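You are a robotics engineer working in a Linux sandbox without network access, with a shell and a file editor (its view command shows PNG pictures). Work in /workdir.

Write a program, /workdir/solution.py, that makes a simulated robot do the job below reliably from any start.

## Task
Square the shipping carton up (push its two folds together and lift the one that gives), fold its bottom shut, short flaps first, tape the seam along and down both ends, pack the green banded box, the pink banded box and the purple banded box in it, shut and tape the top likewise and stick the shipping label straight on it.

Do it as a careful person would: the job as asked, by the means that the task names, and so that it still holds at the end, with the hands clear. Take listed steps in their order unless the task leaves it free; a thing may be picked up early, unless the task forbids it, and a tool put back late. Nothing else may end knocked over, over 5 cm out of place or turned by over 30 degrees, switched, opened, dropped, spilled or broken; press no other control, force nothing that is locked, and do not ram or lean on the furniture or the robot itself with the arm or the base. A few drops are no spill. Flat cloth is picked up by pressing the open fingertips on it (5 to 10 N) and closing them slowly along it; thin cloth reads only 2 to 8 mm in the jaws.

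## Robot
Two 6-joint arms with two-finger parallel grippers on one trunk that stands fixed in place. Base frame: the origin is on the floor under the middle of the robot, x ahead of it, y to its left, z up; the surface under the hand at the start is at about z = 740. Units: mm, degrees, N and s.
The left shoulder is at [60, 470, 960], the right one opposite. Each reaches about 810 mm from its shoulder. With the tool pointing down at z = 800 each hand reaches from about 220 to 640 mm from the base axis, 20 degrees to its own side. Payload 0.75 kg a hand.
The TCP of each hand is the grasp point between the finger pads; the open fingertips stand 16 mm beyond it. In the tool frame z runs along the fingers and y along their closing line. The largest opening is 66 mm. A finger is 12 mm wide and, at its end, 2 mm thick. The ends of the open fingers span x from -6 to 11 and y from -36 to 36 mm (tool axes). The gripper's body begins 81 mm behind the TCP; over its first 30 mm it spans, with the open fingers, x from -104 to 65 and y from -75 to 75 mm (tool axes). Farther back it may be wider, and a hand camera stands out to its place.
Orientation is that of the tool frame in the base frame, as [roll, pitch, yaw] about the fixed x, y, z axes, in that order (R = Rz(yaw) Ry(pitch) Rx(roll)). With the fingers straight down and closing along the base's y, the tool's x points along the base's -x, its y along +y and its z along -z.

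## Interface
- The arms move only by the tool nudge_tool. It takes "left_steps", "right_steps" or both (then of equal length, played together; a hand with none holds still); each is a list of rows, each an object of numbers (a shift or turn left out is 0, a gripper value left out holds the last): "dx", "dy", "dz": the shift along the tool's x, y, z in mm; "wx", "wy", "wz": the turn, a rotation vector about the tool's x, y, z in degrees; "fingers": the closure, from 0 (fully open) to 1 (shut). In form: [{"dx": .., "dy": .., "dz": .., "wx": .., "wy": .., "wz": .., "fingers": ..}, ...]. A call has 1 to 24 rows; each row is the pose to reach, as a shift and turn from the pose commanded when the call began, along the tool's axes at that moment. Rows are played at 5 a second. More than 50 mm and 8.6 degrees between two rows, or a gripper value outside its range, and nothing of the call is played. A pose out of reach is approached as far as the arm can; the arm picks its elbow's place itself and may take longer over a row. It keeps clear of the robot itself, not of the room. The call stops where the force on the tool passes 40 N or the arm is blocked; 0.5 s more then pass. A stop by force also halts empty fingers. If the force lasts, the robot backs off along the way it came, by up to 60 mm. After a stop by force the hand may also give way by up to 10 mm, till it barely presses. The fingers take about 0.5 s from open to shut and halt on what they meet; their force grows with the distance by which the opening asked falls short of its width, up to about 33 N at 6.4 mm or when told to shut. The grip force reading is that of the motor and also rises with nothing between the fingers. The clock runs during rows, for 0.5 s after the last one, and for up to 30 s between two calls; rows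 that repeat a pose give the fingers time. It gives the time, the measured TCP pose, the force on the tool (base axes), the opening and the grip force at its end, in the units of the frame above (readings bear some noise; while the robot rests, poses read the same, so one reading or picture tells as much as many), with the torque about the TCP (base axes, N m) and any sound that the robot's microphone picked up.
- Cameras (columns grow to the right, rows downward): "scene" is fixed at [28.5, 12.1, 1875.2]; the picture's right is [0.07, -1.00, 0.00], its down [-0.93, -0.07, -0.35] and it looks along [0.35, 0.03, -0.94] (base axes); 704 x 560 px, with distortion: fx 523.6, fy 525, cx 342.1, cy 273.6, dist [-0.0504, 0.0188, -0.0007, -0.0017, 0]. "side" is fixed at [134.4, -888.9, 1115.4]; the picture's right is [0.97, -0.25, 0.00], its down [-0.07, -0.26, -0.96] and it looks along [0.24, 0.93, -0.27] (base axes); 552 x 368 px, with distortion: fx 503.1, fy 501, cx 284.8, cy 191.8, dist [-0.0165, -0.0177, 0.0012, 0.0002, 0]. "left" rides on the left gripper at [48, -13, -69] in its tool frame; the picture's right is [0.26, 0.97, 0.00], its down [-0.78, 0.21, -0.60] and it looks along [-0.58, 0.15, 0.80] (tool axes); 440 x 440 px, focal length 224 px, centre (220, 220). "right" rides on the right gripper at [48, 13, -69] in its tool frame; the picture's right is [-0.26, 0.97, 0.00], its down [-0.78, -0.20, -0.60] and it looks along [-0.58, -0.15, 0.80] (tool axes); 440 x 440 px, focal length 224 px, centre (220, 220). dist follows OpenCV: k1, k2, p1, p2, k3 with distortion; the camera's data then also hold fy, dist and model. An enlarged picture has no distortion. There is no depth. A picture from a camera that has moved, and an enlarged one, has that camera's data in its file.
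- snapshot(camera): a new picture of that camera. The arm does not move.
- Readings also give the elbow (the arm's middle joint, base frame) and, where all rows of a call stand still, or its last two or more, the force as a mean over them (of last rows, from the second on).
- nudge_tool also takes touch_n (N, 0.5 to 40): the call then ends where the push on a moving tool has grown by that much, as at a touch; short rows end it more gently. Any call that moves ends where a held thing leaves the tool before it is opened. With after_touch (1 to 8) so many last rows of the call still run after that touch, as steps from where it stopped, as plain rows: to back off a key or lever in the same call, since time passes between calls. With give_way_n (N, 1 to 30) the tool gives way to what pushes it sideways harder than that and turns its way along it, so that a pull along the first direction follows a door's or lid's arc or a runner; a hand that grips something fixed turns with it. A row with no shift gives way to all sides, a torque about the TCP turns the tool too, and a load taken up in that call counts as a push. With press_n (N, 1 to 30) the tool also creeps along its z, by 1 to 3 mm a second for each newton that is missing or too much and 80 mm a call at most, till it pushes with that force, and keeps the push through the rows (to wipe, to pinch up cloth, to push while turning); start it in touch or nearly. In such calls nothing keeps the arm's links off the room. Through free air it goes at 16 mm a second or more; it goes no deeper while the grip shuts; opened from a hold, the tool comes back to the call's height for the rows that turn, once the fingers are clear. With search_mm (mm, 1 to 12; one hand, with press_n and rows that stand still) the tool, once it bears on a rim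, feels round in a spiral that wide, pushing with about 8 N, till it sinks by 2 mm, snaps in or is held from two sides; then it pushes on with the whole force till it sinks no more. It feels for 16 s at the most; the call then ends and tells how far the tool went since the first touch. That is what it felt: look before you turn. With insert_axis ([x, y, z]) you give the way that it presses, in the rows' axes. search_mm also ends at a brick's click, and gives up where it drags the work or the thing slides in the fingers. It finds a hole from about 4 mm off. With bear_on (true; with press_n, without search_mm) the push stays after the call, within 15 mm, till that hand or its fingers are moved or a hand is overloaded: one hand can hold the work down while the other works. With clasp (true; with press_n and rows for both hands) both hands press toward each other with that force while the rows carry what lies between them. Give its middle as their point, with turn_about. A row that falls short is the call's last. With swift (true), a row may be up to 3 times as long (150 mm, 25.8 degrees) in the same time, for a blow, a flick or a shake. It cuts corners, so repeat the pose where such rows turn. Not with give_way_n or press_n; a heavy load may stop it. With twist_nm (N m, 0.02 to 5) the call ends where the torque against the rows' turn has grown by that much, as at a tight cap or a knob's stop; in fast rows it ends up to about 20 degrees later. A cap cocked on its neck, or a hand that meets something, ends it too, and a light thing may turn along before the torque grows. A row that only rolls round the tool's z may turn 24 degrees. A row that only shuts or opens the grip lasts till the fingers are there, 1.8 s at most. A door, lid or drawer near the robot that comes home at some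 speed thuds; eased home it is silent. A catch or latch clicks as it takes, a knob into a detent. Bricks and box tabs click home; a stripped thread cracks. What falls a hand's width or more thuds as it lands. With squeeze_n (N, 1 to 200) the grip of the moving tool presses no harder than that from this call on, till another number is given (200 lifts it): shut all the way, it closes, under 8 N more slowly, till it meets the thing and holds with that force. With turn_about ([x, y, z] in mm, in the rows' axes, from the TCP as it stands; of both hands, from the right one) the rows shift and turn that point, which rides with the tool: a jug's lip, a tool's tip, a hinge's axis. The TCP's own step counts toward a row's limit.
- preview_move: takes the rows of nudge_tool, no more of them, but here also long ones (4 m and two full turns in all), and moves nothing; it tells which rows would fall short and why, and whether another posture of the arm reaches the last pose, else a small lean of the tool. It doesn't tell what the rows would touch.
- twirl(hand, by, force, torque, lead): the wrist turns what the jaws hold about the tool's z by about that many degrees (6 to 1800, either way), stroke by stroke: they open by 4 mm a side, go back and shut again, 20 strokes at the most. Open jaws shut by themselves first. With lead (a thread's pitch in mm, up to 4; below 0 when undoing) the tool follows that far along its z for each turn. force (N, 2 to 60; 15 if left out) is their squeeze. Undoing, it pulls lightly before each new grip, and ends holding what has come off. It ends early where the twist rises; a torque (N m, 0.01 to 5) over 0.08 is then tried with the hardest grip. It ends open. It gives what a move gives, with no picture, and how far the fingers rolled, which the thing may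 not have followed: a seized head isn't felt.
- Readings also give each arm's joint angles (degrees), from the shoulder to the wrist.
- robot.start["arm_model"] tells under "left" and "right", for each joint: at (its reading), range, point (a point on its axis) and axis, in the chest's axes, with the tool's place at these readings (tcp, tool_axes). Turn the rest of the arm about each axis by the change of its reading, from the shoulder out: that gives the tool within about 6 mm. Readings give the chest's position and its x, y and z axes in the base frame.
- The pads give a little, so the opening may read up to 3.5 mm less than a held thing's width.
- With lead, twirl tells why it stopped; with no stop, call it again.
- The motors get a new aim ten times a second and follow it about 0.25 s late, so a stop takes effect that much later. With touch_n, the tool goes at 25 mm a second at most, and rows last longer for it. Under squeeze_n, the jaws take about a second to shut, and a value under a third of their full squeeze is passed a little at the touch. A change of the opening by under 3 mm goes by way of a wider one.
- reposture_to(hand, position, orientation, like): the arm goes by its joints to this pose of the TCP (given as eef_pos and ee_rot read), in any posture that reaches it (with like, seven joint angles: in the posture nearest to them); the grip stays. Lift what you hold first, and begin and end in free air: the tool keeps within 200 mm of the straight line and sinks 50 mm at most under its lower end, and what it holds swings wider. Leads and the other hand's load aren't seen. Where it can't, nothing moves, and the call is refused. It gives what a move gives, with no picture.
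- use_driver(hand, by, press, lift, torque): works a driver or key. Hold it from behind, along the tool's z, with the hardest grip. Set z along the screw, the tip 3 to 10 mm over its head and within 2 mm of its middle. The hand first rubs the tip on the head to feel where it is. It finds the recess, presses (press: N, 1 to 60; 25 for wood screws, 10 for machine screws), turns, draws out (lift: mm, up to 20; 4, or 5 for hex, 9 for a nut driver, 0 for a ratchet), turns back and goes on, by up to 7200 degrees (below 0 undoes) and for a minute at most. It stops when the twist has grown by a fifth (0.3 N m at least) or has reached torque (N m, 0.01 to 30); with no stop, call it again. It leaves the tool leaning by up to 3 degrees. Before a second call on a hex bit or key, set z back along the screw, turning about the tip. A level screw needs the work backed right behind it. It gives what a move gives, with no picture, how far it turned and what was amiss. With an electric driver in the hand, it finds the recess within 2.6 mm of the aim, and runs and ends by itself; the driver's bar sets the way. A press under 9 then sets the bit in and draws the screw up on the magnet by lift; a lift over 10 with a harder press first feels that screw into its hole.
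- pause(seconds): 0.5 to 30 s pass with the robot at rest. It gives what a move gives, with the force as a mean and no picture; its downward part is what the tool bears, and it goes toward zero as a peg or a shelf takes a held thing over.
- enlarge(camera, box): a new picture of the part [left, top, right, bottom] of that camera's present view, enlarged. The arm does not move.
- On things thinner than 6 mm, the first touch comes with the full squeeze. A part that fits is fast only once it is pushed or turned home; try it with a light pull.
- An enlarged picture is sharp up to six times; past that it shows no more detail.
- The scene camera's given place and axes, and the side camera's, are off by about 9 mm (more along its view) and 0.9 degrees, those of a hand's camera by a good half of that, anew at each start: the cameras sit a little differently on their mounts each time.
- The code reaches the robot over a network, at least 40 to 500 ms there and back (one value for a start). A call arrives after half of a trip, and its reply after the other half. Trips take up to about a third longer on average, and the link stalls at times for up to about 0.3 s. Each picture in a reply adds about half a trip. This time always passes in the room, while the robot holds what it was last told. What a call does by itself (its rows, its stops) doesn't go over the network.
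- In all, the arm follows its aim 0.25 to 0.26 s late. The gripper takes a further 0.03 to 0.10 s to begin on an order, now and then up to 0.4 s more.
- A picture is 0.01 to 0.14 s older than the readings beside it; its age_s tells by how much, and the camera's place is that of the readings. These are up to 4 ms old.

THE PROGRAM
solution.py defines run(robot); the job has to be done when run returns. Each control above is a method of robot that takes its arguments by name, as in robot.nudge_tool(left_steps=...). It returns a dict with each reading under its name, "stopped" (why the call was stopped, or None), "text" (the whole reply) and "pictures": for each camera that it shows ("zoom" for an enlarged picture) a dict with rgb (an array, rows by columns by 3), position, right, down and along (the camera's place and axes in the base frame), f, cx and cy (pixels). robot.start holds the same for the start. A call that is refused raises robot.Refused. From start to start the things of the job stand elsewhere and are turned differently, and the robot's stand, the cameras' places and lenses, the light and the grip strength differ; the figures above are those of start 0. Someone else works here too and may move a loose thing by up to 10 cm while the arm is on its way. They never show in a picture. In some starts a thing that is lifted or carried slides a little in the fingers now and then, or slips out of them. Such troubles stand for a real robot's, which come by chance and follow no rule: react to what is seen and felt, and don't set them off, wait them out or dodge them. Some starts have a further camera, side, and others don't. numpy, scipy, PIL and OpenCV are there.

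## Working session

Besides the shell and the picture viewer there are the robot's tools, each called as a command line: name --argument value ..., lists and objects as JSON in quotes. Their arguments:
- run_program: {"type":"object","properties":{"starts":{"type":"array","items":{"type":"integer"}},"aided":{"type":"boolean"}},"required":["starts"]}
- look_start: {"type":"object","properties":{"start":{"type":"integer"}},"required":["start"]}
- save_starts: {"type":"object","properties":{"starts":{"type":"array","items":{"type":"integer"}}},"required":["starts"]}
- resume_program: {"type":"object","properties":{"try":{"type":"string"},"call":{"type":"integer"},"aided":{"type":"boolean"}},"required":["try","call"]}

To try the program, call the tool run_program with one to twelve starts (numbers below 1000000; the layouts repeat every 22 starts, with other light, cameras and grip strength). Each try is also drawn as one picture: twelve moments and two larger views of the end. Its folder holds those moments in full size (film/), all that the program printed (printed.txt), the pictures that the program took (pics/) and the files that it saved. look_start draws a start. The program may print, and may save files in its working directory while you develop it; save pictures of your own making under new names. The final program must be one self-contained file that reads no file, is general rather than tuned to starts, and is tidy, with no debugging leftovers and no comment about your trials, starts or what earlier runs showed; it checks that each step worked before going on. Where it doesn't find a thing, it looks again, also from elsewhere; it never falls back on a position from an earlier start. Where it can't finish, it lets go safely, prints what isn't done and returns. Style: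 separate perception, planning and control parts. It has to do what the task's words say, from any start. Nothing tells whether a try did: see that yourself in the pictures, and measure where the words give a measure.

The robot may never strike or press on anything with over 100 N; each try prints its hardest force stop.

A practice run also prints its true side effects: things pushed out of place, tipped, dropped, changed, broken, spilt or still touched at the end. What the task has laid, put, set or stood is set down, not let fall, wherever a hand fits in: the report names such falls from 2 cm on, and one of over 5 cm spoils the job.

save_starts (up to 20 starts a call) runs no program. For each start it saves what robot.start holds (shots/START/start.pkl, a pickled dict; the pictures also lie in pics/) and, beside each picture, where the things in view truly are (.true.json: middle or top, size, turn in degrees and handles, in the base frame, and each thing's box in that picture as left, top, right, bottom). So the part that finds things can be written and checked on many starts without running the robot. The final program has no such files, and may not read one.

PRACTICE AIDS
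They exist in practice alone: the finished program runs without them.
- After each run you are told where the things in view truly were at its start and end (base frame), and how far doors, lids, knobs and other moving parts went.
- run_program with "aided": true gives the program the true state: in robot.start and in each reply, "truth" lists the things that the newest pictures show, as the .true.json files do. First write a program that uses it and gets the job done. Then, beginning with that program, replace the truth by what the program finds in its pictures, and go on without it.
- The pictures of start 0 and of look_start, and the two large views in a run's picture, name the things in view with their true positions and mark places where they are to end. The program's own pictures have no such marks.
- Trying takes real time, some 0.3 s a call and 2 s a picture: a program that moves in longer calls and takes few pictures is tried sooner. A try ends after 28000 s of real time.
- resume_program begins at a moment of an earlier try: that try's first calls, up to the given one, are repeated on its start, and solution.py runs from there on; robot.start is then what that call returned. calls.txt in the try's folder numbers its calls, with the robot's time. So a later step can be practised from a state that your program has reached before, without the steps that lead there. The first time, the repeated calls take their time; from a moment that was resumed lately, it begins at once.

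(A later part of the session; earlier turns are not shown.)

```bash
cd /workdir && cat src/d_planning.py
```

```text
# ---------------------------------------------------------------------------
# Planning: where the hands go
# ---------------------------------------------------------------------------
class Stop:
    """A waypoint: a pose, a finger closure, and a push (N) that the point `at` (tool frame) is to exert there."""

    def __init__(self, pose, fingers=None, push=(0, 0, 0), at=(0, 0, TIP)):
        self.pose, self.fingers, self.push, self.at = pose, fingers, np.array(push, float), np.array(at, float)

    def toward(self, other, t):
        return Stop(self.pose.toward(other.pose, t), other.fingers, self.push + (other.push - self.push) * t, other.at)

    def shifted(self, d):
        return Stop(self.pose.shifted(d), self.fingers, self.push, self.at)


SIDE = {"left": 1.0, "right": -1.0}
REST = {h: tip_at((320, s * 320, 1080), aim(-s * 50, 70)) for h, s in SIDE.items()}       # beside the carton
TUCKED = {h: tip_at((150, s * 190, 1010), aim(-s * 72, 85)) for h, s in SIDE.items()}     # out of the scene camera's way
# Where each thing is looked for first: the middle of a stretch of table, and how far the stretch reaches
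STRETCHES = {"green": (vec(490, 440, 0), 220), "pink": (vec(490, 440, 0), 220), "purple": (vec(490, 440, 0), 220),
             "gun": (vec(440, -270, 8), 175), "label": (vec(440, -410, 0), 175)}
# The tool's azimuth, pitch and roll, and the camera's distance, for the views that calibrate each arm
CALIBRATION_VIEWS = {
    "left": ((-100, 30, -150, 340), (-80, 30, 180, 340), (-160, 105, -150, 270), (0, 60, -60, 340),
             (20, 30, 180, 340), (-20, 30, 180, 340), (100, 105, -90, 270), (-120, 75, -30, 270)),
    "right": ((120, 60, 60, 340), (80, 60, -90, 340), (0, 45, 150, 270), (20, 30, 180, 340),
              (0, 30, 180, 340), (-160, 105, 180, 270), (100, 45, 180, 270), (80, 30, 180, 340))}


def looking_at(point, R, mount, distance):
    """The TCP pose with these axes whose camera has the point a little above its picture's middle."""
    return Pose(point - R @ (mount @ (unit((0, -0.25, 1)) * distance)), R)


def closure(width):
    return 1 - width / 66.0


def stretch(hand, pose):
    """How far the wrist is from the shoulder at a TCP pose."""
    return np.linalg.norm(pose @ (Z * -WRIST) - SHOULDER[hand])


def eased(hand, pose):
    """A pose, leant toward the shoulder about the fingertips as far as it takes to leave the elbow bent."""
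    axis = unit(np.cross(pose.p - SHOULDER[hand], Z))
    for lean in range(0, 40, 2):
        leant = pose.turned(from_rotvec(axis * lean), pose @ (Z * TIP))
        if stretch(hand, leant) < 575:
            break
    return leant


def touch(frame, point, normal, R, force=0.0, width=0.0):
    """The shut fingertips, or one of the open ones, pressing on a point of a face (all given in a frame)."""
    contact = vec(4.5, width / 2 + 1 if width else 0, TIP)
    clear = np.abs(R.T @ normal) @ vec(6.5, 1 if width else 2, 0)
    return Stop(frame @ Pose(point + normal * clear - R @ contact, R), closure(width), -frame.R @ normal * force, contact)


def flap_spot(out, angle, reach, side, gap=0.0):
    """A point of an upper flap's outer face and its normal; `out` points from the carton's middle to the flap's wall."""
    half, hinge = (HALF_LENGTH, SHORT_HINGE) if out[0] else (HALF_WIDTH, LONG_HINGE)
    normal = out * cos(angle) + Z * sin(angle)
    along = Z * cos(angle) - out * sin(angle)
    return out * (half + CARD / 2) + Z * hinge + along * reach + normal * (CARD / 2 + gap) + np.cross(Z, out) * side, normal


# -- Squaring
FLAT_HEIGHTS = {"left": 10.4, "right": 13.4}            # of the flat carton's upper face, above the table
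TABLE_FRICTION = 0.4


def on_flat(place, force=0.0, lift=0.0):
    """Both fingertips on the flat carton at an (x, y, azimuth)."""
    frame = level(place[0], place[1], TABLE, place[2])
    return tuple(touch(frame, vec(s * 125, 0, FLAT_HEIGHTS[h] + lift), Z, rot_z(-place[2]) @ aim(-s * 90, 75), force)
                 for h, s in SIDE.items())


FLAT_RIM = np.vstack([block(np.linspace(-204, 204, 25), (-149, 149), (TABLE,)),
                      block((-204, 204), np.linspace(-149, 149, 19), (TABLE,))])


def flat_room(places, round_it):
    """How far the flat carton stays from the things round it, at each of these (x, y, azimuth)."""
    rims = np.array([level(x, y, 0, azimuth) @ FLAT_RIM for x, y, azimuth in places])
    return np.min([thing.distance(rims) for thing in round_it], axis=0)


def dragging(start, end, round_it, force):
    """Pairs of waypoints that slide the flat carton past the things round it, against the table's friction."""
    def route(via):
        return np.vstack([np.linspace(start[:3], via, 5), np.linspace(via, end, 5)[1:]])

    def merit(places):
        length = np.linalg.norm(np.diff(places, axis=0) * (1, 1, 2.5), axis=1).sum()
        return np.minimum(flat_room(places, round_it), 8).sum() - 0.05 * length
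    vias = (start[:3] + end) / 2 + block(range(-40, 41, 20), range(-40, 41, 20), (-12, -6, 0, 6, 12))
    pairs = [on_flat(place, force) for place in max(map(route, vias), key=merit)]
    for before, after in zip(pairs, pairs[1:]):
        for a, b in zip(before, after):
            way = b.pose.p - a.pose.p
            b.push += TABLE_FRICTION * force * way / (np.linalg.norm(way) + 1)
    return pairs[1:]


class Squaring:
    """The fingertips at the two folds of a flat carton, `aside` toward the robot from their middles.

    Lengths run from the middle of the wall that stays down.
    """

    LEFT_FOLD, RIGHT_FOLD = 126.0, -287.0
    END = vec(378, -10, 90)             # where the carton is slid to while it opens
    PARTED, SQUARE = 25.0, 80.0         # shears from which the carton counts as open, and as square
    HEIGHTS = {"left": TABLE + 3.5, "right": TABLE + 8.3}

    def __init__(self, place, aside):
        self.frame = level(place[0], place[1], 0, place[2]) @ Pose(X * HALF_WIDTH * cos(place[3]))
        self.end = level(*self.END[:2], 0, self.END[2]) if place[3] < self.PARTED else self.frame
        self.aside = aside

    def finger(self, hand, along, height, pitch, push=(0, 0), slid=0.0):
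        frame = self.frame.toward(self.end, slid)
        pose = frame @ tip_at((along, self.aside, height), aim(90 + 90 * SIDE[hand], pitch))
        return Stop(pose, 1, frame.R @ vec(push[0], 0, push[1]))

    def at_folds(self, heights, out=0.0, force=0.0, rise=0.0):
        """Pushing the folds together, the right one raised by `rise`."""
        span = np.sqrt((self.LEFT_FOLD - self.RIGHT_FOLD) ** 2 - (rise + 7 * (rise > 0)) ** 2)
        pitch = np.interp(rise, (0, 20, 45, 70), (75, 72, 66, 64))
        return (self.finger("left", self.LEFT_FOLD + out, heights["left"], 90, (-force, 0)),
                self.finger("right", self.LEFT_FOLD - span - out, heights["right"] + rise, pitch, (force, 0)))

    def beside_folds(self, force):
        """Pressing on the table just outside the folds."""
        return (self.finger("left", self.LEFT_FOLD + 8, TABLE + 1.2, 90, (0, -force)),
                self.finger("right", self.RIGHT_FOLD - 8, TABLE + 3.3, 75, (0, -force)))

    def opened(self, angle, force, out=0.0):
        """The walls at this angle to each other; past square the carton rolls over its right lower edge."""
        slid = np.interp(angle, (35, 62), (0, 1))
        reach = np.interp(angle, (60, 85), (165, 153))
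        left_pitch, right_pitch = np.interp(angle, (40, 75), (88, 46)), np.interp(angle, (30, 88), (64, 60))
        roll = max(0, angle - 92)
        wall = angle - roll
        edge = vec(-HALF_LENGTH, TABLE + 4)
        above = 11 * cos(left_pitch) + np.interp(angle, (40, 62), (-2, 1.5))
        left = edge + 2 * HALF_LENGTH * vec(cos(roll), sin(roll)) + (4 + out, above + out)
        off = 4 * vec(sin(wall), cos(wall)) if reach < 160 else vec(3, 0)
        right = edge + reach * vec(-cos(wall), sin(wall)) - off - (out, 0)
        push = unit(right - left) * force
        return self.finger("left", *left, left_pitch, push, slid), self.finger("right", *right, right_pitch, -push, slid)


def skin(solids):
    """Corners of the solids and points between them."""
    return np.vstack([(solid[:, None] + solid[None]).reshape(-1, 3) / 2 for solid in solids])


def squaring_place(round_it):
    """The flat carton's place and the hands' `aside` that leave most room, near the middle between the arms."""
    hand = np.unique(skin(hand_solids(0)).round(), axis=0)
    tall = [thing for thing in round_it if thing.high[2] > BOARDS]
    places = block(range(358, 419, 10), range(0, 71, 5), range(78, 103, 3))
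    frames = [level(x, y, 0, azimuth) for x, y, azimuth in places]
    offside = 0.03 * np.hypot(places[:, 0] - 378, places[:, 1] - 30) + 0.1 * abs(places[:, 2] - 90)
    levers = np.array([max((frame.inverse() @ shoulder)[1] for shoulder in SHOULDER.values()) for frame in frames])
    beside_carton = flat_room(places, round_it) + 2

    def room(points, things):
        points = np.array([frame @ points for frame in frames])
        return np.min([thing.distance(points) for thing in things], axis=0)

    def merit(aside):
        plan = Squaring((0, 0, 0, FLAT_SHEAR), aside)
        left, right = (stop.pose @ hand for stop in plan.at_folds(plan.HEIGHTS, out=9))
        fingertip = right[right[:, 2] < BOARDS + 6] - Z * 50
        rooms = [room(left, tall) + 6, room(right, tall) + 4, room(fingertip, round_it) + 8, beside_carton]
        tightest = np.min(rooms, axis=0)
        # The waists are the softest joints, so the line of the push has to pass near both shoulders
        return np.minimum(tightest, 16) - offside - 0.2 * np.maximum(levers - aside - 345, 0) - 0.02 * abs(aside - 20)
    asides = (0, 20, 40)
    merits = np.array([merit(aside) for aside in asides])
    which, where = np.unravel_index(merits.argmax(), merits.shape)
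    return places[where], asides[which]


# -- Moving the carton between the hands
FOLDING_PLACE, PACKING_PLACE, TAPING_PLACE = vec(368, 20, 90), vec(360, 95, 90), vec(355, -28, 147)
TURNING_PLACE, TURNED_PLACE = vec(375, 25, 90), vec(365, 10, 90)
END_WALL = HALF_LENGTH + CARD + 1


def carrying(pose, force=0.0, out=0.0, lift=0.0):
    """The shut fingertips on the short walls of the standing carton, so high that the hands pass over open flaps."""
    turn = (heading(pose.R[:, 0]), (90, 148))
    axes = {"left": aim(np.interp(*turn, (-90, -52)), 58), "right": aim(np.interp(*turn, (90, 113)), 53)}
    return tuple(Stop(eased(h, tip_at(pose @ vec(s * (END_WALL + out), 0, 42 + lift), axes[h])),
                      1, -s * force * pose.R[:, 0]) for h, s in SIDE.items())


def tacking(start, end):
    """How far to the right a loaded carton detours: it follows the fingertips sideways only while it slides lengthwise."""
    along, across, _ = np.abs(start.R.T @ (end.p - start.p))
    return np.clip(2.5 * across - along, 0, 70) * (across > 10)


def round_flaps(carton, place, width, lift=0.0):
    """Each hand round the top of a short flap of the standing sleeve, which shears at a touch if it is not held so."""
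    pose, R, stops = carton.pose(place), aim(-90, np.interp(place[0], (420, 470), (72, 62))), []
    for hand, s in SIDE.items():
        wall = pose @ level(s * HALF_LENGTH, 0, SHORT_HINGE + FLAP + lift, 90 - place[3])
        grip = wall @ Pose((s * CARD / 2, 15, -12), R)
        stops.append(Stop(eased(hand, grip) if lift > 40 else grip, closure(width)))
    return tuple(stops)


class Turn:
    """A way to turn the carton about its length, with spread fingers on a spot of each short wall.

    The stages tell the angle turned, the height of the carton's middle and the hands' pitch about their fingertips.
    """

    def __init__(self, roll, spot, fingers, stages):
        self.roll, self.spot, self.fingers, self.stages = roll, spot, fingers, stages

    def hands(self, pose, stage, force=0.0, out=0.0, lift=0.0):
        """`pose` is the level frame at the carton's middle."""
        angle, _, pitch = self.stages[stage]
        frame = pose.shifted(Z * lift) @ Pose(R=rot_x(angle))
        return tuple(Stop(frame @ tip_at((s * (END_WALL + out), *self.spot), rot_x(self.roll) @ aim(90 + 90 * s, pitch)),
                          self.fingers, -s * force * pose.R[:, 0]) for s in SIDE.values())

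    def path(self, start, end, force):
        poses = [start.toward(end, (angle / self.stages[-1][0]) ** 2) for angle, _, _ in self.stages]
        return [self.hands(pose, k, force, lift=self.stages[k][1] - pose.p[2]) for k, pose in enumerate(poses)]


# The open sleeve shears at a touch, so the fingers that stand it up are spread across it as well as along it
STAND_UP = Turn(45, (20, 25), 0.1, ((0, 840, 45), (15, 876, 40), (30, 904, 25), (60, 928, -8), (90, 903, -30)))
TURN_OVER = Turn(180, (0, -12), 0.45, ((0, 914, -43), (-10, 935, -40), (-45, 935, -25), (-90, 935, 0), (-135, 935, 25),
                                       (-150, 935, 31), (-170, 870, 38), (-180, 826, 43)))


# -- Folding
def on_short_flaps(pose, angle, force=0.0, gap=0.0, reach=None):
    """Both hands from the robot's side on the short flaps; they follow them well into the empty carton."""
    reach = reach or np.interp(angle, (30, 60, 135), (60, 50, 32))
    R, spread = aim(-90, np.interp(angle, (30, 100), (65, 80))), np.interp(angle, (95, 135), (8, 0))
    return tuple(touch(pose, *flap_spot(s * X, angle, reach, -s * 8, gap), rot_y(s * spread) @ R, force)
                 for s in SIDE.values())


def on_far_flap(pose, angle, force=0.0, gap=0.0):
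    return touch(pose, *flap_spot(-Y, angle, 64, 42, gap), aim(165, 35), force)


def on_near_flap(pose, angle, force=0.0, gap=0.0):
    """On the empty carton it is right opposite the other hand, as the carton would spin between them otherwise."""
    side, R = (35, aim(-50, 62)) if pose.p[2] < TABLE + FLAP else (-42, aim(-35, 45))
    return touch(pose, *flap_spot(Y, angle, 64, side, gap), R, force)


def on_long_flaps(pose, angle, force=0.0, gap=0.0):
    return on_far_flap(pose, angle, force, gap), on_near_flap(pose, angle, force, gap)


def on_left_flap(pose, angle, force=0.0, gap=0.0, roll=0.0, width=66.0, side_force=0.0):
    """One finger of the open left hand on the short flap; rolled, the other finger draws the near long flap in."""
    reach = np.interp(angle, (30, 90), (46, 36))
    stop = touch(pose, *flap_spot(X, angle, reach, 42, gap), aim(180, 30, -roll), force, width)
    return Stop(stop.pose, stop.fingers, stop.push - pose.R @ Y * side_force, stop.at)


def on_right_flap(pose, angle, force=0.0, gap=0.0):
    return touch(pose, *flap_spot(-X, angle, 46, 25, gap), aim(0, 30), force)


# -- Taping
GUN_GRIP = Pose((-45, -20.5, 26), aim(0, 58, 180))      # the TCP in the gun's frame
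GUN_WEIGHT, GUN_CENTRE = 2.6, vec(20, -12, 29)
ON_END, ON_TOP = HALF_LENGTH + CARD + ROLLER_RADIUS, LID + ROLLER_RADIUS     # where the roller's axle runs


def gun_frame(place):
    return level(place[0], place[1], BOARDS, place[2])


def gun_astray(place, home):
    return np.linalg.norm(place[:2] - home[:2]) > 32 or abs(wrap(place[2] - home[2], 360)) > 20


def raising_gun(gun, grip, clear=0.0):
    """TCP poses that stand the lying gun up on its nose, and one in the air from which it reaches the carton."""
    gun = gun.turned(rot_z(min(0, 10 - heading(gun.R[:, 0]))), gun.p)       # keeps the wrist from going straight
    gun = gun.shifted(X * max(0, 392 - gun.p[0]))                           # and the hand off the robot's plate
    nose, azimuth = gun @ NOSE, heading(gun.R[:, 0])

    def held(pitch, yaw, at):
        R = rot_z(yaw) @ rot_y(pitch)
        return Pose(at - R @ NOSE, R) @ grip
    pivot = [held(60 * t, azimuth - (azimuth + 15) * t * t, nose + X * (470 - nose[0]) * t + Z * clear * min(1, 3 * t))
             for t in np.linspace(0, 1, 7)]
    return pivot, held(70, -60, vec(460, nose[1] + 10, BOARDS + 64))


def swung(stop, reach=548.0):
    """The held gun with its handle swung aside about the roller, as far as it takes to keep the arm within a stretch."""
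    poses = [stop.pose.turned(rot_z(swing), stop.pose @ stop.at) for swing in sorted(np.linspace(-12, 12, 97), key=abs)]
    return Stop(min(poses, key=lambda pose: max(stretch("right", pose), reach)), None, stop.push, stop.at)


def rolling(pose, grip, x, z, lean, y=0.0, push=(0, 0, 0)):
    """The gun over the carton's seam with its roller at (x, z), the handle leaning back by `lean`."""
    forward_axis = -(sin(lean) * X + cos(lean) * Z)
    R = np.c_[forward_axis, np.cross(Y, forward_axis), Y]
    return swung(Stop(pose @ Pose(vec(x, y, z) - R @ ROLLER, R) @ grip, None, push, grip.inverse() @ ROLLER))


class Face:
    """The tape's track on the first end wall (side -1), the lid (0) or the last end wall (1).

    The gun stands as square to it as the table and the robot's plate allow, lest it pry the fingers open.
    """

    def __init__(self, pose, grip, side):
        self.pose, self.grip, self.side = pose, grip, side
        self.normal = pose.R @ (X * side if side else Z)
        self.forces = (5.5, 6.3, 7.0) if side else (10.0, 12.0, 14.0)       # the tape takes from about 4 N on
        self.aside, self.swerve = 0.0, 0.0      # where the roller is wanted, and how far the pressing arm misses that
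        self.lag = 0.0                          # how far it trails on its way up the first wall

    def roller(self, along, out=0.0, force=0.0, under_way=False):
        """The roller at a height on a wall or at a length on the lid, `out` from where the face should be."""
        push = -self.normal * force + self.pose.R @ X * force * 0.08 * (under_way and not self.side)     # against its drag
        y = self.aside - self.swerve * (force > 0)
        if self.side:
            lean = -62.0 if self.side < 0 else np.interp(self.pose.p[2] + along, (815, 865), (68, 81))
            height = along + 0.6 * self.lag * under_way
            return rolling(self.pose, self.grip, self.side * (ON_END + out), height, lean, y, push)
        return rolling(self.pose, self.grip, along, ON_TOP + out, np.interp(along, (-55, 112), (-3, 18)), y, push)

    def steer(self, error):
        """Take note of how far the pressing roller is from where it was sent."""
        self.swerve = np.clip(error @ self.pose.R @ Y, -12, 12)
        self.lag = np.clip(-error[2], 0, 10) * (self.side < 0)


def viewing_ends(pose):
    """Each hand's camera facing an end of the carton."""
    return {"left": eased("left", pose @ tip_at((175, 0, 75), aim(180, 60))),
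            "right": eased("right", pose @ tip_at((-165, 20, 75), aim(-20, 60)))}


def astride_seam(pose, height, force=0.0):
    """The open left hand with one finger on each long flap."""
    return Stop(pose @ tip_at((30, 0, LID + 2 + height), aim(180, 55)), 0, -Z * force)


def beside_seam(pose, height, force=0.0):
    return Stop(pose @ tip_at((30, -58, LID + 3 + height), aim(115, 40)), 1, -Z * force)


# -- Packing
BOX_WEIGHT = 2.0
BOX_GRIP = Pose((14, 0, 100), aim(0, 74))       # the TCP in a box's frame
OVER_THE_TABLE = vec(380, 340, 1080)            # the TCP between the boxes and the carton, with a box above the flaps
SLOTS = {"green": -1, "pink": 1, "purple": 0}   # along the carton: the two outer boxes go in first


def box_frame(place):
    """A box's frame, with x the way along it that points away from the left shoulder."""
    outward = heading(place[:2] - SHOULDER["left"][:2])
    return level(place[0], place[1], BOARDS, outward + wrap(place[2] - outward, 180))


def box_grasp(box):
    """The TCP on a standing box; the hand leans a little where the arm would be stretched or near the wall."""
    def strain(pose):
        return max(stretch("left", pose) - 585, 0) + max((pose @ np.vstack(hand_solids(66)))[:, 1].max() - 618, 0)
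    poses = [box @ Pose(BOX_GRIP.p, rot_x(lean) @ BOX_GRIP.R) for lean in sorted(range(-8, 9), key=abs)]
    return min(poses, key=strain)


def over_box(place, height):
    return eased("left", box_grasp(box_frame(place)).shifted(Z * height))


def slot_frame(slot, tilt=0.0):
    return level((84 if tilt else 70) * slot, 0, 2 * CARD - LID, -90)


def in_slot(pose, grip, slot, height, dip=0.0, back=0.0, tilt=15.0):
    """A box above its slot. It dips its far corner to pass the flaps, and tilts its foot toward the carton's end."""
    box = Pose((back, 0, height)).turned(rot_y(-dip), vec(back - BOX[0] / 2, 0, height))
    box = box.turned(rot_x(slot * tilt), vec(0, -BOX[1] / 2 * slot, height))
    return pose @ slot_frame(slot, tilt) @ box @ grip


# -- Labelling
LABEL_PLACE = Pose((0, 42, LID))                # on the near long flap, its long side along the seam


def label_frame(place):
    return level(place[0], place[1], FEEDER_TOP, place[2])


def pinching(frame, x, z, pitch, width, slide=(0, 0, 0)):
    """The fingers, one above the other, at a point over a label's middle line; askew, to spare the wrist's range.

    `slide` tells how far the label is off along and across in them, and how far it is turned.
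    """
    R = aim(0, 0, 90) @ rot_y(-20)
    pinch = Pose((x, 0, z), rot_y(pitch)) @ level(*slide[:2], 0, slide[2]).inverse()
    return Stop(frame @ pinch @ Pose(-R @ vec(4.5, 0, TIP), R), closure(width))


def dabbing(frame, x, height, force=0.0):
    """The half-open left hand on the label."""
    return Stop(touch(frame, vec(x, 0, height), Z, aim(165, 60)).pose, 0.45, -Z * force)
```

View /workdir/tmp/v1.png

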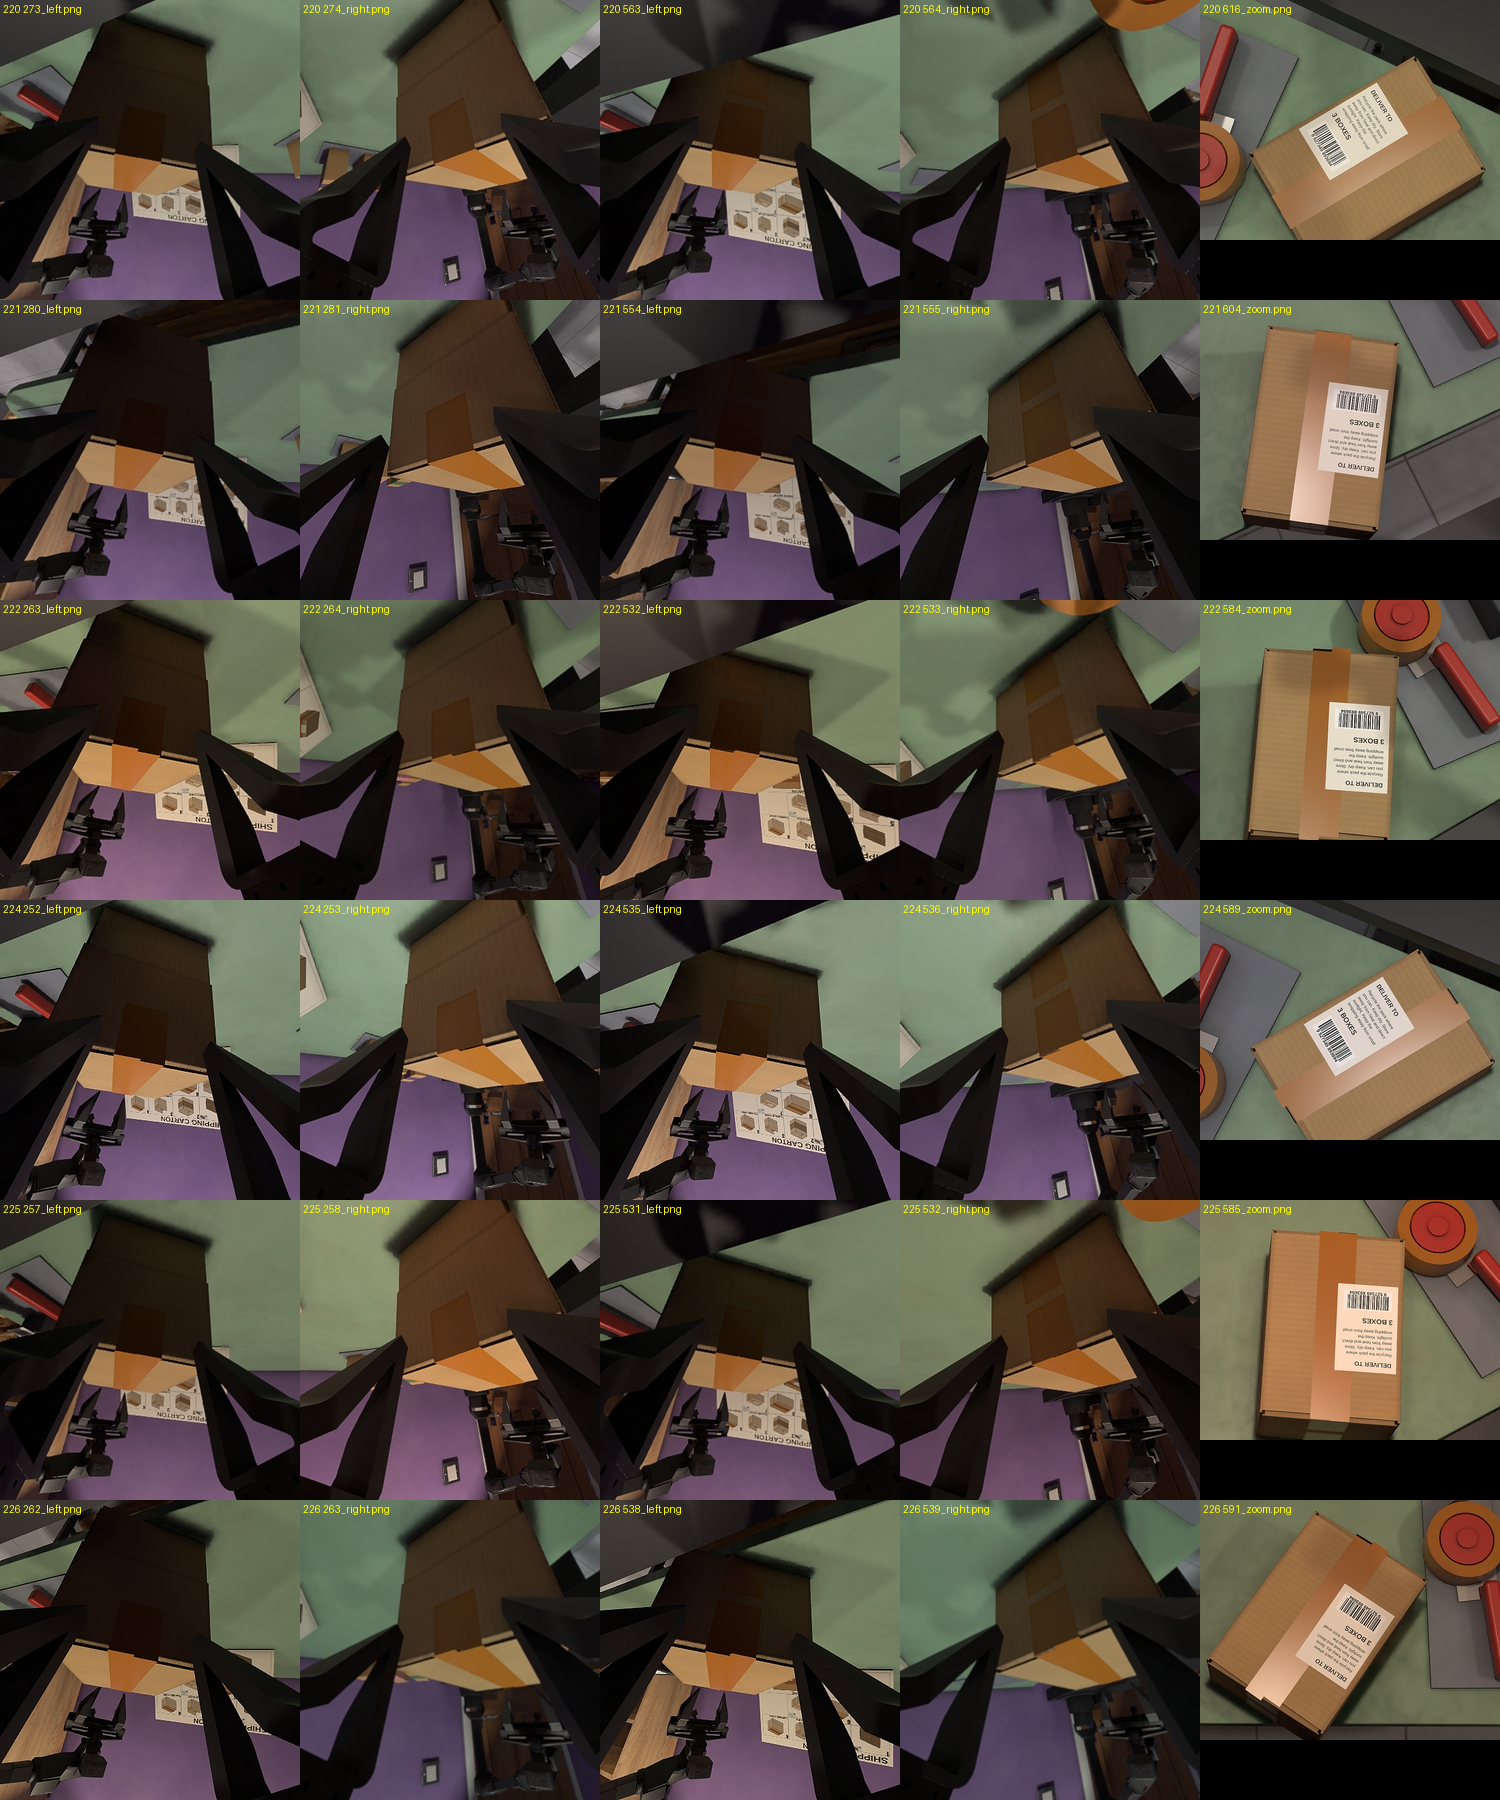

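View /workdir/tmp/v2.png

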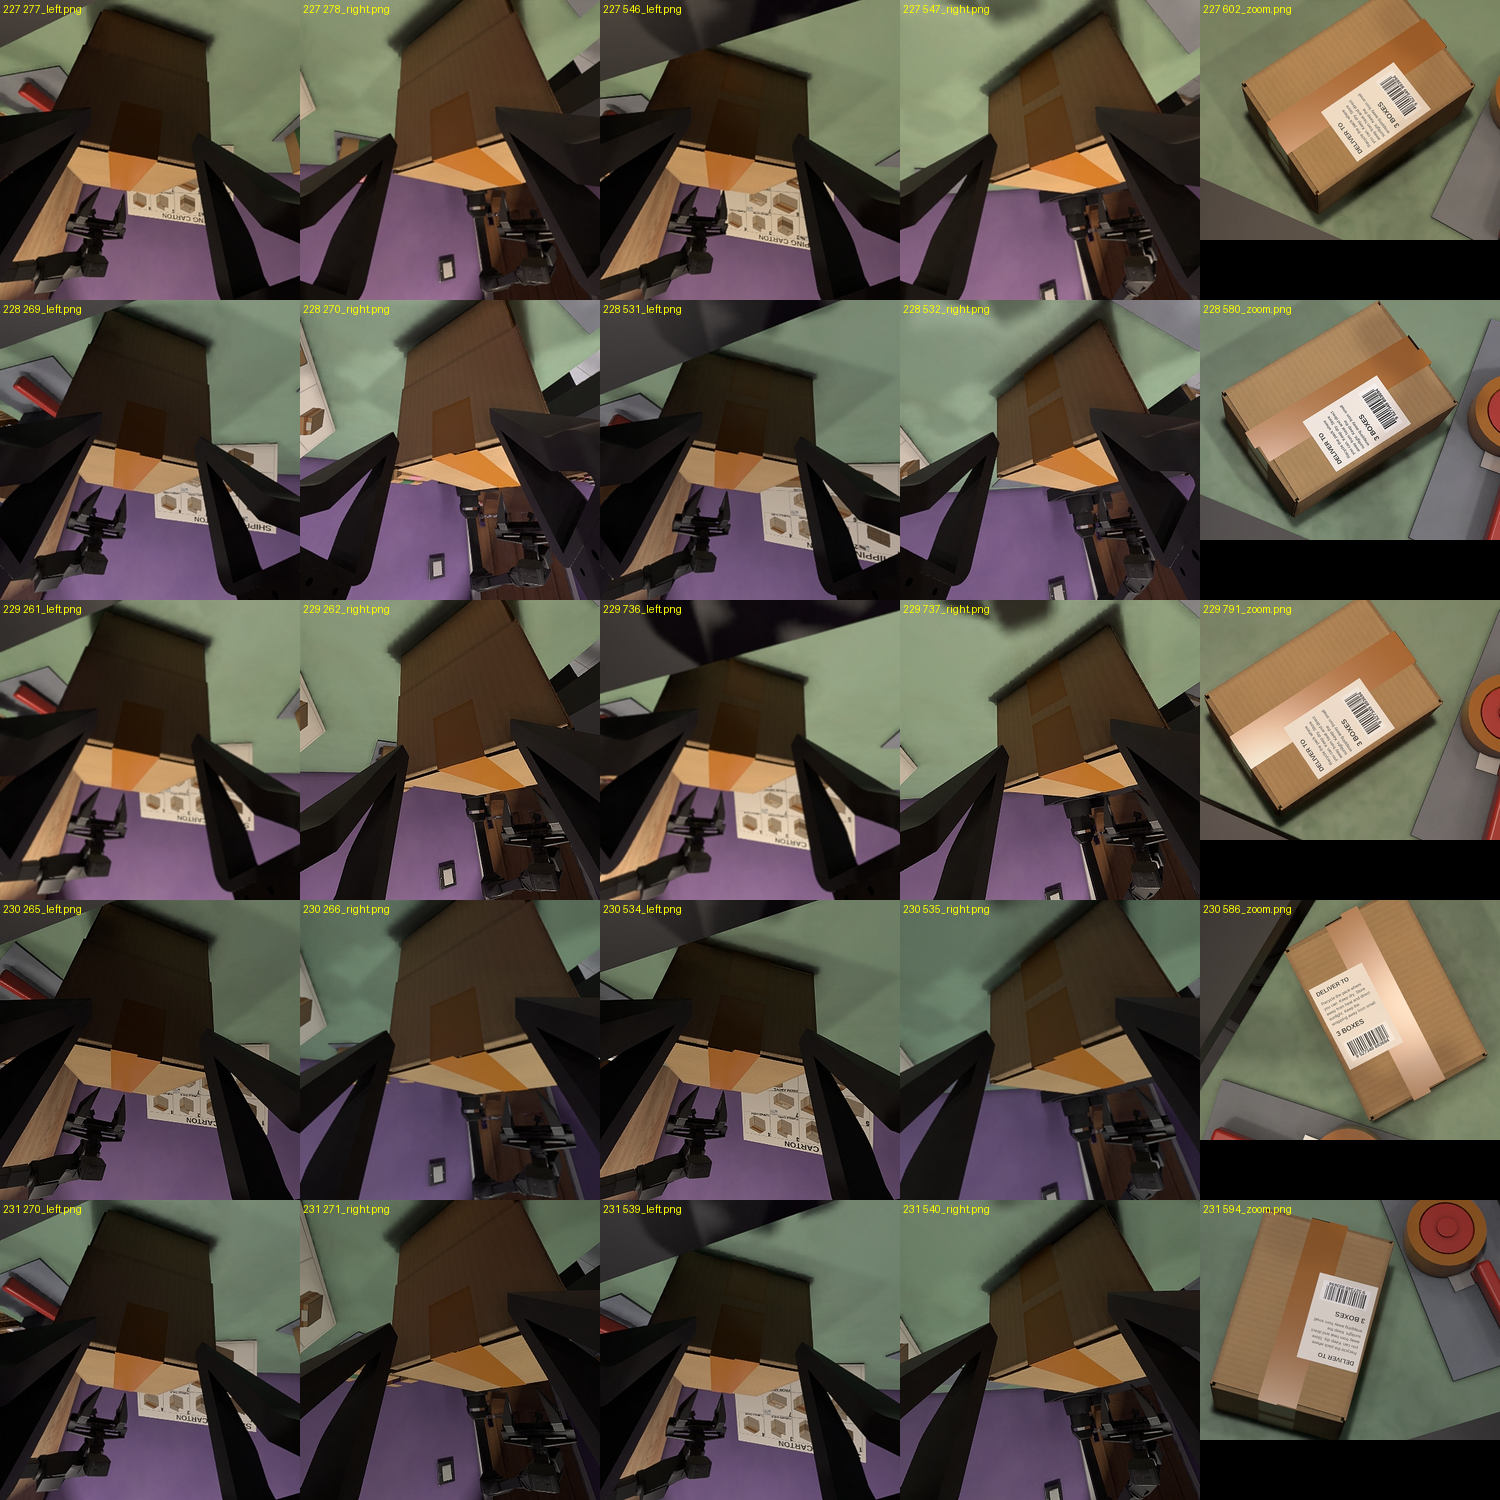

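```bash
cd /workdir && cat src/b_things.py && cat src/e_motion.py
```

```text
# ---------------------------------------------------------------------------
# The things of the job, each as a list of convex solids (arrays of corners)
# ---------------------------------------------------------------------------
CARD = 3.5                      # thickness of the carton's board
HALF_LENGTH, HALF_WIDTH = 120.0, 82.5       # inside the walls
SHORT_HINGE, LONG_HINGE, FLAP = 60.7, 64.5, 84.0
LID = LONG_HINGE + CARD / 2     # from the carton's middle to a shut end's outer face
FLAT_SHEAR = 2.0
OPEN, SHORTS_IN, SPRUNG, SHUT = (0, 0), (90, 0), (90, 53), (90, 90)     # folds of an end's short and long flaps
BOARDS = TABLE + 6.0            # the boards on which goods and tools stand
BOX = vec(146.0, 56.0, 108.0)
BAND = 29.0                     # half the width of a box's band
LABEL = vec(114.0, 76.0)
PINCH = 20 - LABEL[0] / 2       # where along the label, from its middle, the fingertips hold it
FEEDER_TOP = 821.0
ROLLER, NOSE = vec(137, -54, 30.5), vec(147, -54, 0)      # of the tape gun, as it lies on its board
ROLLER_RADIUS = 13.0
TITLES = {"green": "green banded box", "pink": "pink banded box", "purple": "purple banded box",
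          "gun": "tape gun", "label": "label"}


def block(xs, ys, zs):
    return np.array([(x, y, z) for x in xs for y in ys for z in zs], float)


def drum(centre, radius, zs):
    return np.array([(centre[0] + radius * cos(a), centre[1] + radius * sin(a), z)
                     for a in range(0, 360, 12) for z in zs])


def level(x, y, z, azimuth):
    return Pose((x, y, z), rot_z(azimuth))


@lru_cache(maxsize=64)
def carton_solids(shear=90.0, upper=(0, 0), lower=(0, 0)):
    """Walls and flaps about the carton's middle, x along the long walls and z through the open ends.

    `shear` is the angle between the walls; `upper` and `lower` tell how far the (short, long) flaps are folded in.
    """
    side = vec(-cos(shear), sin(shear), 0) * HALF_WIDTH
    corners = [X * HALF_LENGTH - side, X * HALF_LENGTH + side, side - X * HALF_LENGTH, -side - X * HALF_LENGTH]
    solids = []
    for k in range(4):
        a, b = corners[k], corners[(k + 1) % 4]
        half, hinge = np.linalg.norm(b - a) / 2, (SHORT_HINGE, LONG_HINGE)[k % 2]
        wall = level(*(a + b) / 2, heading(b - a) - 90)
        solids.append(wall @ block((0, CARD), (-half - CARD / 2, half + CARD / 2), (-hinge, hinge)))
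        for end, folds in ((1, upper), (-1, lower)):
            flap = wall @ Pose((CARD / 2, 0, end * hinge), rot_y(-end * folds[k % 2]))
            solids.append(flap @ block((-CARD / 2, CARD / 2), (1.5 - half, half - 1.5), (0, end * FLAP)))
    return solids


def placed(pose, solids):
    return [pose @ solid for solid in solids]


class Carton:
    """A state of the carton: the folds of its upper and lower flaps, and how far its top is rolled from the robot.

    Its place on the table is given by four numbers: x, y, azimuth and shear.
    """

    def __init__(self, upper, lower, roll=0.0):
        self.upper, self.lower, self.roll = upper, lower, roll

    def solids(self, shear):
        return np.array(carton_solids(shear, self.upper, self.lower)) @ rot_x(self.roll).T

    def pose(self, place):
        """The level frame at the carton's middle."""
        return level(place[0], place[1], TABLE - self.solids(place[3])[..., 2].min(), place[2])

    def model(self, place):
        return self.pose(place) @ self.solids(place[3])


SLEEVE = Carton(OPEN, OPEN, 90)         # as it is delivered
GUN_SOLIDS = [np.vstack([block((-152, -30), (-30.5, -10.5), (16, 42)), block((-156, -27), (-26.5, -14.5), (12, 46))]),
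              drum((33, 6.5), 54, (6, 54))]
BOX_TOP = [block((-half, half), (-BOX[1] / 2, BOX[1] / 2), (BOX[2],)) for half in (BOX[0] / 2, BAND)]
LABEL_FACE = [block((-LABEL[0] / 2, LABEL[0] / 2), (-LABEL[1] / 2, LABEL[1] / 2), (0,))]


def hand_solids(width):
    """The fingers, the gripper's body and its cameras in the tool frame."""
    fingers = [np.vstack([block((-3, 12), (s * (width / 2 - 1), s * (width / 2 + 4)), (TIP + 1,)),
                          block((-30, 30), (s * (width / 2 - 1), s * (width / 2 + 42)), (-59, -70))]) for s in (1, -1)]
    return fingers + [block((-35, 35), (-76, 76), (-81, -125)), block((35, 65), (-26, 26), (-60, -100)),
                      block((-104, -35), (-22, 22), (-96, -140))]


class Obstacle:
    """A level block, for keeping clear of it."""

    def __init__(self, pose, xs, ys, top):
        self.pose, self.low, self.high = pose, vec(xs[0], ys[0], -np.inf), vec(xs[1], ys[1], top - pose.p[2])

    def distance(self, points):
        local = (points - self.pose.p) @ self.pose.R
        beyond = np.maximum(self.low - local, local - self.high)
        return (np.linalg.norm(np.maximum(beyond, 0), axis=-1) + np.minimum(beyond.max(axis=-1), 0)).min(axis=-1)


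ROBOT_PLATE = Obstacle(Pose(), (-500, 190), (-700, 700), 833)


def obstacles(things):
    """What stands round the carton's working space, from the (x, y, azimuth) of the boxes, the gun and the label."""
    frames = {name: level(x, y, 0, azimuth) for name, (x, y, azimuth) in things.items()}
    gun, label, boxes = frames.pop("gun"), frames.pop("label"), frames.values()
    return ([Obstacle(box, (-73, 73), (-28, 28), BOARDS + BOX[2]) for box in boxes]
            + [Obstacle(box, (-95, 95), (-50, 50), BOARDS) for box in boxes]
            + [Obstacle(gun @ level(33, 6.5, 0, turn), (-54, 54), (-22, 22), 804) for turn in (0, 45, 90, 135)]
            + [Obstacle(gun, (-156, -27), (-32, -9), 792), Obstacle(label, (-160, 190), (-75, 209), BOARDS),
               ROBOT_PLATE])

# ---------------------------------------------------------------------------
# Control: moving the arms
# ---------------------------------------------------------------------------
STIFFNESS = vec(68.0, 265.0, 260.0, 40.0, 60.0, 10.4)     # N m a radian, from the waist to the wrist


class Arm:
    """One arm: where it is told to be, where it is, and what its joints' offsets and friction are."""

    def __init__(self, name, reply):
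        self.name = name
        self.base = Pose()                                          # how the arm's foot stands off its stated place
        self.offset = np.zeros(6)                                   # true angles less read angles
        self.drag = np.c_[np.zeros(6), [0.15, 0.55, 0.45, 0.25, 0.3, 0.25]]   # droop and friction band
        self.drag_cov = np.tile(np.diag([0.3, 0.03]), (6, 1, 1))
        self.way = np.zeros(6)
        self.load, self.load_at = 0.0, np.zeros(3)                  # weight held (N), and where (tool frame)
        self.read(reply)
        self.resync()
        self.in_step = True                                         # whether the robot's command is known exactly

    def read(self, reply):
        rpy = reply[self.name + "_ee_rot"]
        self.reading = Pose(reply[self.name + "_eef_pos"], rot_z(rpy[2]) @ rot_y(rpy[1]) @ rot_x(rpy[0]))
        angles = np.delete(np.array(reply[self.name + "_joint angles"], float), 2)
        finer = inverse(self.name, self.reading, angles)
        self.angles = finer if finer is not None and np.abs(finer - angles).max() < 0.5 else angles
        self.force = np.array(reply[self.name + "_ft_force"], float)
        self.width = reply[self.name + "_gripper_width"]

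    def resync(self):
        """After a stop the robot's command is about where the arm is."""
        self.command, self.aim, self.goal_angles = self.reading, Stop(self.pose), self.angles + self.offset
        self.in_step = False

    def correct(self, base, offset):
        self.base, self.offset, self.goal_angles = base, offset, self.goal_angles + offset - self.offset
        self.aim = Stop(self.forward(self.goal_angles), self.aim.fingers, self.aim.push, self.aim.at)

    def forward(self, angles):
        return self.base @ forward(self.name, angles)

    def inverse(self, pose, near=None):
        return inverse(self.name, self.base.inverse() @ pose, near)

    def margin(self, pose):
        """How far (degrees) the joints stay within their ranges at a pose."""
        angles = self.inverse(pose)
        return joint_margin(None if angles is None else angles - self.offset)

    def swing(self, start, end):
        """The most that a joint turns between two poses."""
        first = self.inverse(start)
        last = None if first is None else self.inverse(end, first)
        return 0.0 if last is None else np.abs(last - first).max()

    @property
    def goal(self):
        return self.aim.pose

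    @property
    def pose(self):
        return self.forward(self.angles + self.offset)

    @property
    def tip(self):
        return self.pose @ vec(0, 0, TIP)

    @property
    def stretched(self):
        return self.angles[2] < 70

    @property
    def error(self):
        """From where the working point was sent to where it is."""
        return self.pose @ self.aim.at - self.goal @ self.aim.at

    def allowance(self, way):
        """How far the joints' commands must lie beyond where they are to rest, coming this way."""
        return way * self.drag[:, 1] - self.drag[:, 0]

    def commands(self, stops, free):
        """For each stop the (goal angles, way, give, command angles); the command makes up for offsets and friction too."""
        out, way = [], self.way.copy()
        last = self.angles + self.offset if free else self.goal_angles
        near = self.goal_angles
        for stop in stops:
            pose = stop.pose
            near = self.inverse(pose, near)
            if joint_margin(None if near is None else near - self.offset) < 1.0:
                raise Trouble("the %s arm cannot reach %s" % (self.name, np.round(pose.p)))
            moves = np.abs(near - last) > 0.06
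            way = np.where(moves, np.sign(near - last), way)
            last = np.where(moves, near, last)
            torque = (stop.push @ jacobian(self.name, near, pose @ stop.at)
                      + self.load * Z @ jacobian(self.name, near, pose @ self.load_at))
            give = np.degrees(torque / 1000 / STIFFNESS)
            out.append((near, way, give, near - self.offset + self.allowance(way) + give))
        return out

    def learn(self, before, error):
        """After a move through free air, refine the droop and friction of the joints that moved or should have."""
        driven = np.maximum(np.abs(self.angles - before), np.abs(self.goal_angles - self.offset - before)) > 0.15
        for j in np.flatnonzero(driven & (np.abs(error) < 2.5)):
            H = vec(1, -self.way[j])
            P = self.drag_cov[j] + np.diag([0.02, 0.0005])
            gain = P @ H / (H @ P @ H + 0.03)
            self.drag[j] += gain * (error[j] - H @ self.drag[j])
            self.drag_cov[j] = P - np.outer(gain, H @ P)
        self.drag[:, 1] = np.clip(self.drag[:, 1], 0.0, 1.0)


class Motion:
    """Plays paths of true poses. A waypoint is a Pose or a Stop."""

    ROWS = 24

    def __init__(self, robot):
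        self.robot = robot
        self.reply, self.sounds = robot.start, []
        self.arms = {h: Arm(h, robot.start) for h in HANDS}
        self.left, self.right = self.arms["left"], self.arms["right"]

    def take(self, reply):
        self.reply = reply
        self.sounds += [word.strip() for line in reply["text"].splitlines() if line.startswith("heard:")
                        for word in line[6:].split(",")]
        for arm in self.arms.values():
            arm.read(reply)
            if reply.get("stopped"):
                arm.resync()
        return reply

    def spread(self, paths, step, turn):
        """Cut the waypoints of one or both hands into rows that are played together."""
        rows = {h: [] for h in paths}
        at = {h: self.arms[h].aim for h in paths}
        for points in zip(*paths.values()):
            points = {h: w if isinstance(w, Stop) else Stop(w) for h, w in zip(paths, points)}
            gaps = np.array([at[h].pose.gap(w.pose) + (np.linalg.norm(w.push - at[h].push),
                                                       self.arms[h].swing(at[h].pose, w.pose)) for h, w in points.items()])
            n = max(1, int(np.ceil((gaps / (step, turn, 2.0, 14.0)).max() - 1e-6)))
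            for h, stop in points.items():
                rows[h] += [at[h].toward(stop, (k + 1) / n) for k in range(n)]
                at[h] = stop
        return rows

    def move(self, left=None, right=None, step=30.0, turn=6.0, free=True):
        """Follow the waypoints; `free` tells that nothing is touched.

        The joints' friction alone can set off a force stop, the more so in a stretched arm, so the rest of the way is
        tried again after one.
        """
        paths = {h: w if isinstance(w, list) else [w] for h, w in zip(HANDS, (left, right)) if w is not None}
        idle = {h: arm.aim for h, arm in self.arms.items() if h not in paths}
        rest = self.follow(self.spread(paths, step, turn), free)
        for _ in range(3 if any(arm.stretched for arm in self.arms.values()) else 1):
            if rest:
                count = len(next(iter(rest.values())))
                rest.update({h: [stop] * count for h, stop in idle.items()})
                rest = self.follow(self.spread(rest, min(step, 12), turn), False)
        if rest:
            raise Trouble("the robot %s" % self.reply["stopped"])

    def follow(self, rows, free):
        """Play rows in as many calls as it takes; gives the rows that a stop left over."""
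        for h in rows:
            self.arms[h].commands(rows[h], free)            # raises before anything moves if one is out of reach
        for first in range(0, len(next(iter(rows.values()))), self.ROWS):
            if not self.play({h: r[first:first + self.ROWS] for h, r in rows.items()}, free):
                row = re.search(r"row (\d+)", self.reply["stopped"])
                return {h: r[first:first + self.ROWS][int(row[1]) - 1 if row else -1:] + r[first + self.ROWS:]
                        for h, r in rows.items()}
        return None

    def together(self, pairs, **options):
        """Move both hands along (left, right) pairs of waypoints."""
        self.move([pair[0] for pair in pairs], [pair[1] for pair in pairs], **options)

    def play(self, rows, free):
        plans, steps = {}, {}
        for h, hand_rows in rows.items():
            arm = self.arms[h]
            plans[h] = arm.commands(hand_rows, free)
            steps[h + "_steps"], previous = [], arm.command
            for (*_, angles), stop in zip(plans[h], hand_rows):
                target = forward(h, angles)
                excess = max(np.array(previous.gap(target)) / (49.0, 8.4))
                previous = previous.toward(target, 1 / excess) if excess > 1 else target
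                change = arm.command.inverse() @ previous
                row = dict(zip(("dx", "dy", "dz", "wx", "wy", "wz"), map(float, np.r_[change.p, to_rotvec(change.R)])))
                if stop.fingers is not None:
                    row["fingers"] = float(stop.fingers)
                steps[h + "_steps"].append(row)
            plans[h] = plans[h][-1] + (previous, arm.angles)
        reply = self.take(self.robot.nudge_tool(**steps))
        if "left the tool" in (reply["stopped"] or "") and (self.left.load or self.right.load):
            raise Trouble("it slipped out of the fingers")
        if reply["stopped"]:
            return False
        for h, (goal_angles, way, give, angles, command, before) in plans.items():
            arm = self.arms[h]
            arm.aim, arm.goal_angles, arm.way, arm.command = rows[h][-1], goal_angles, way, command
            if h + " hand out of reach" in reply["text"]:
                arm.resync()
            elif free and arm.in_step:
                arm.learn(before, arm.angles - angles + give)
            elif free:                                      # where the arm has come to rest tells what its command is
                arm.command, arm.in_step = forward(h, arm.angles + arm.allowance(way) + give), True
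        return True

    def sweep(self, hand, pose, count=8):
        """Waypoints on which the joints go evenly to a pose."""
        arm = self.arms[hand]
        start, end = arm.goal_angles, arm.inverse(pose)
        if end is None:
            raise Trouble("the %s arm cannot reach %s" % (hand, np.round(pose.p)))
        return [arm.forward(start + (end - start) * (k + 1) / count) for k in range(count)]

    def settle(self, hands, within=1.2, tries=3):
        """In free air, correct the hands till their working points are that close to where they were sent."""
        for _ in range(tries):
            off = {h: [self.arms[h].aim] * 2 for h in hands if np.linalg.norm(self.arms[h].error) > within}
            if not off:
                return
            self.move(**off)

    def bear(self, tries=6, **stops):
        """Press on the surfaces at these stops; tells for each hand the shift from where its surface was expected."""
        shifts = {h: np.zeros(3) for h in stops}
        for _ in range(tries):
            self.move(**{h: stop.shifted(shifts[h]) for h, stop in stops.items()}, step=6, free=False)
            sinking = []
            for h, stop in stops.items():
                way = unit(stop.push)
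                sinking.append(way @ self.arms[h].error)
                shifts[h] += way * sinking[-1]
            if np.abs(sinking).max() < 0.7:
                break
        return shifts

    def grip(self, hand, fingers):
        """Move only the fingers; tells the opening."""
        self.take(self.robot.nudge_tool(**{hand + "_steps": [{"fingers": float(fingers)}] * 3}))
        return self.arms[hand].width

    def wait(self, seconds):
        self.take(self.robot.pause(seconds=seconds))

    def travel(self, fingers=None, **targets):
        """Take one or both hands through free air to these poses or stops, by their joints."""
        stops = {h: w if isinstance(w, Stop) else Stop(w, fingers) for h, w in targets.items()}
        self.move(**{h: [Stop(pose, stop.fingers) for pose in self.sweep(h, stop.pose)] for h, stop in stops.items()},
                  step=45, turn=8)


class Eyes:
    """Takes pictures and places their cameras truly."""

    def __init__(self, motion):
        self.motion = motion
        pictures = motion.robot.start["pictures"]
        self.whole = View(pictures["scene"], camera_pose(pictures["scene"]))
        self.scene_error = np.zeros(6)
        self.mounts = {h: motion.arms[h].reading.inverse() @ camera_pose(pictures[h]) for h in HANDS}

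    def arm_solids(self, hand):
        arm = self.motion.arms[hand]
        elbow, wrist, R = arm_points(hand, arm.angles + arm.offset)
        joints = (SHOULDER[hand], elbow, wrist, wrist + 90 * R[:, 2])
        knuckle = np.vstack([np.eye(3) * 55, np.eye(3) * -55, block(*[(-32, 32)] * 3)])
        return placed(arm.pose, hand_solids(arm.width)) + [np.vstack([a + knuckle, b + knuckle])
                                                           for a, b in zip(joints, joints[1:])]

    def scene(self, point, radius):
        """The scene camera's enlarged view of what lies within `radius` of a point."""
        middle = self.whole.project(np.array(point, float))
        half = radius * self.whole.focal / self.whole.depth(np.array(point, float))
        size = self.whole.hidden.shape[::-1]
        box = np.r_[np.clip(middle - half, 0, size), np.clip(middle + half, 0, size)]
        picture = self.motion.robot.enlarge(camera="scene", box=[int(v) for v in box])["pictures"]["zoom"]
        view = View(picture, nudged(camera_pose(picture), self.scene_error))
        view.hide(self.arm_solids("left") + self.arm_solids("right"), 4)
        return view

    def hand(self, hand):
        arm = self.motion.arms[hand]
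        view = View(self.motion.robot.snapshot(camera=hand)["pictures"][hand], arm.pose @ self.mounts[hand])
        view.hide(placed(arm.pose, hand_solids(arm.width)[:2]), 8)
        return view
```

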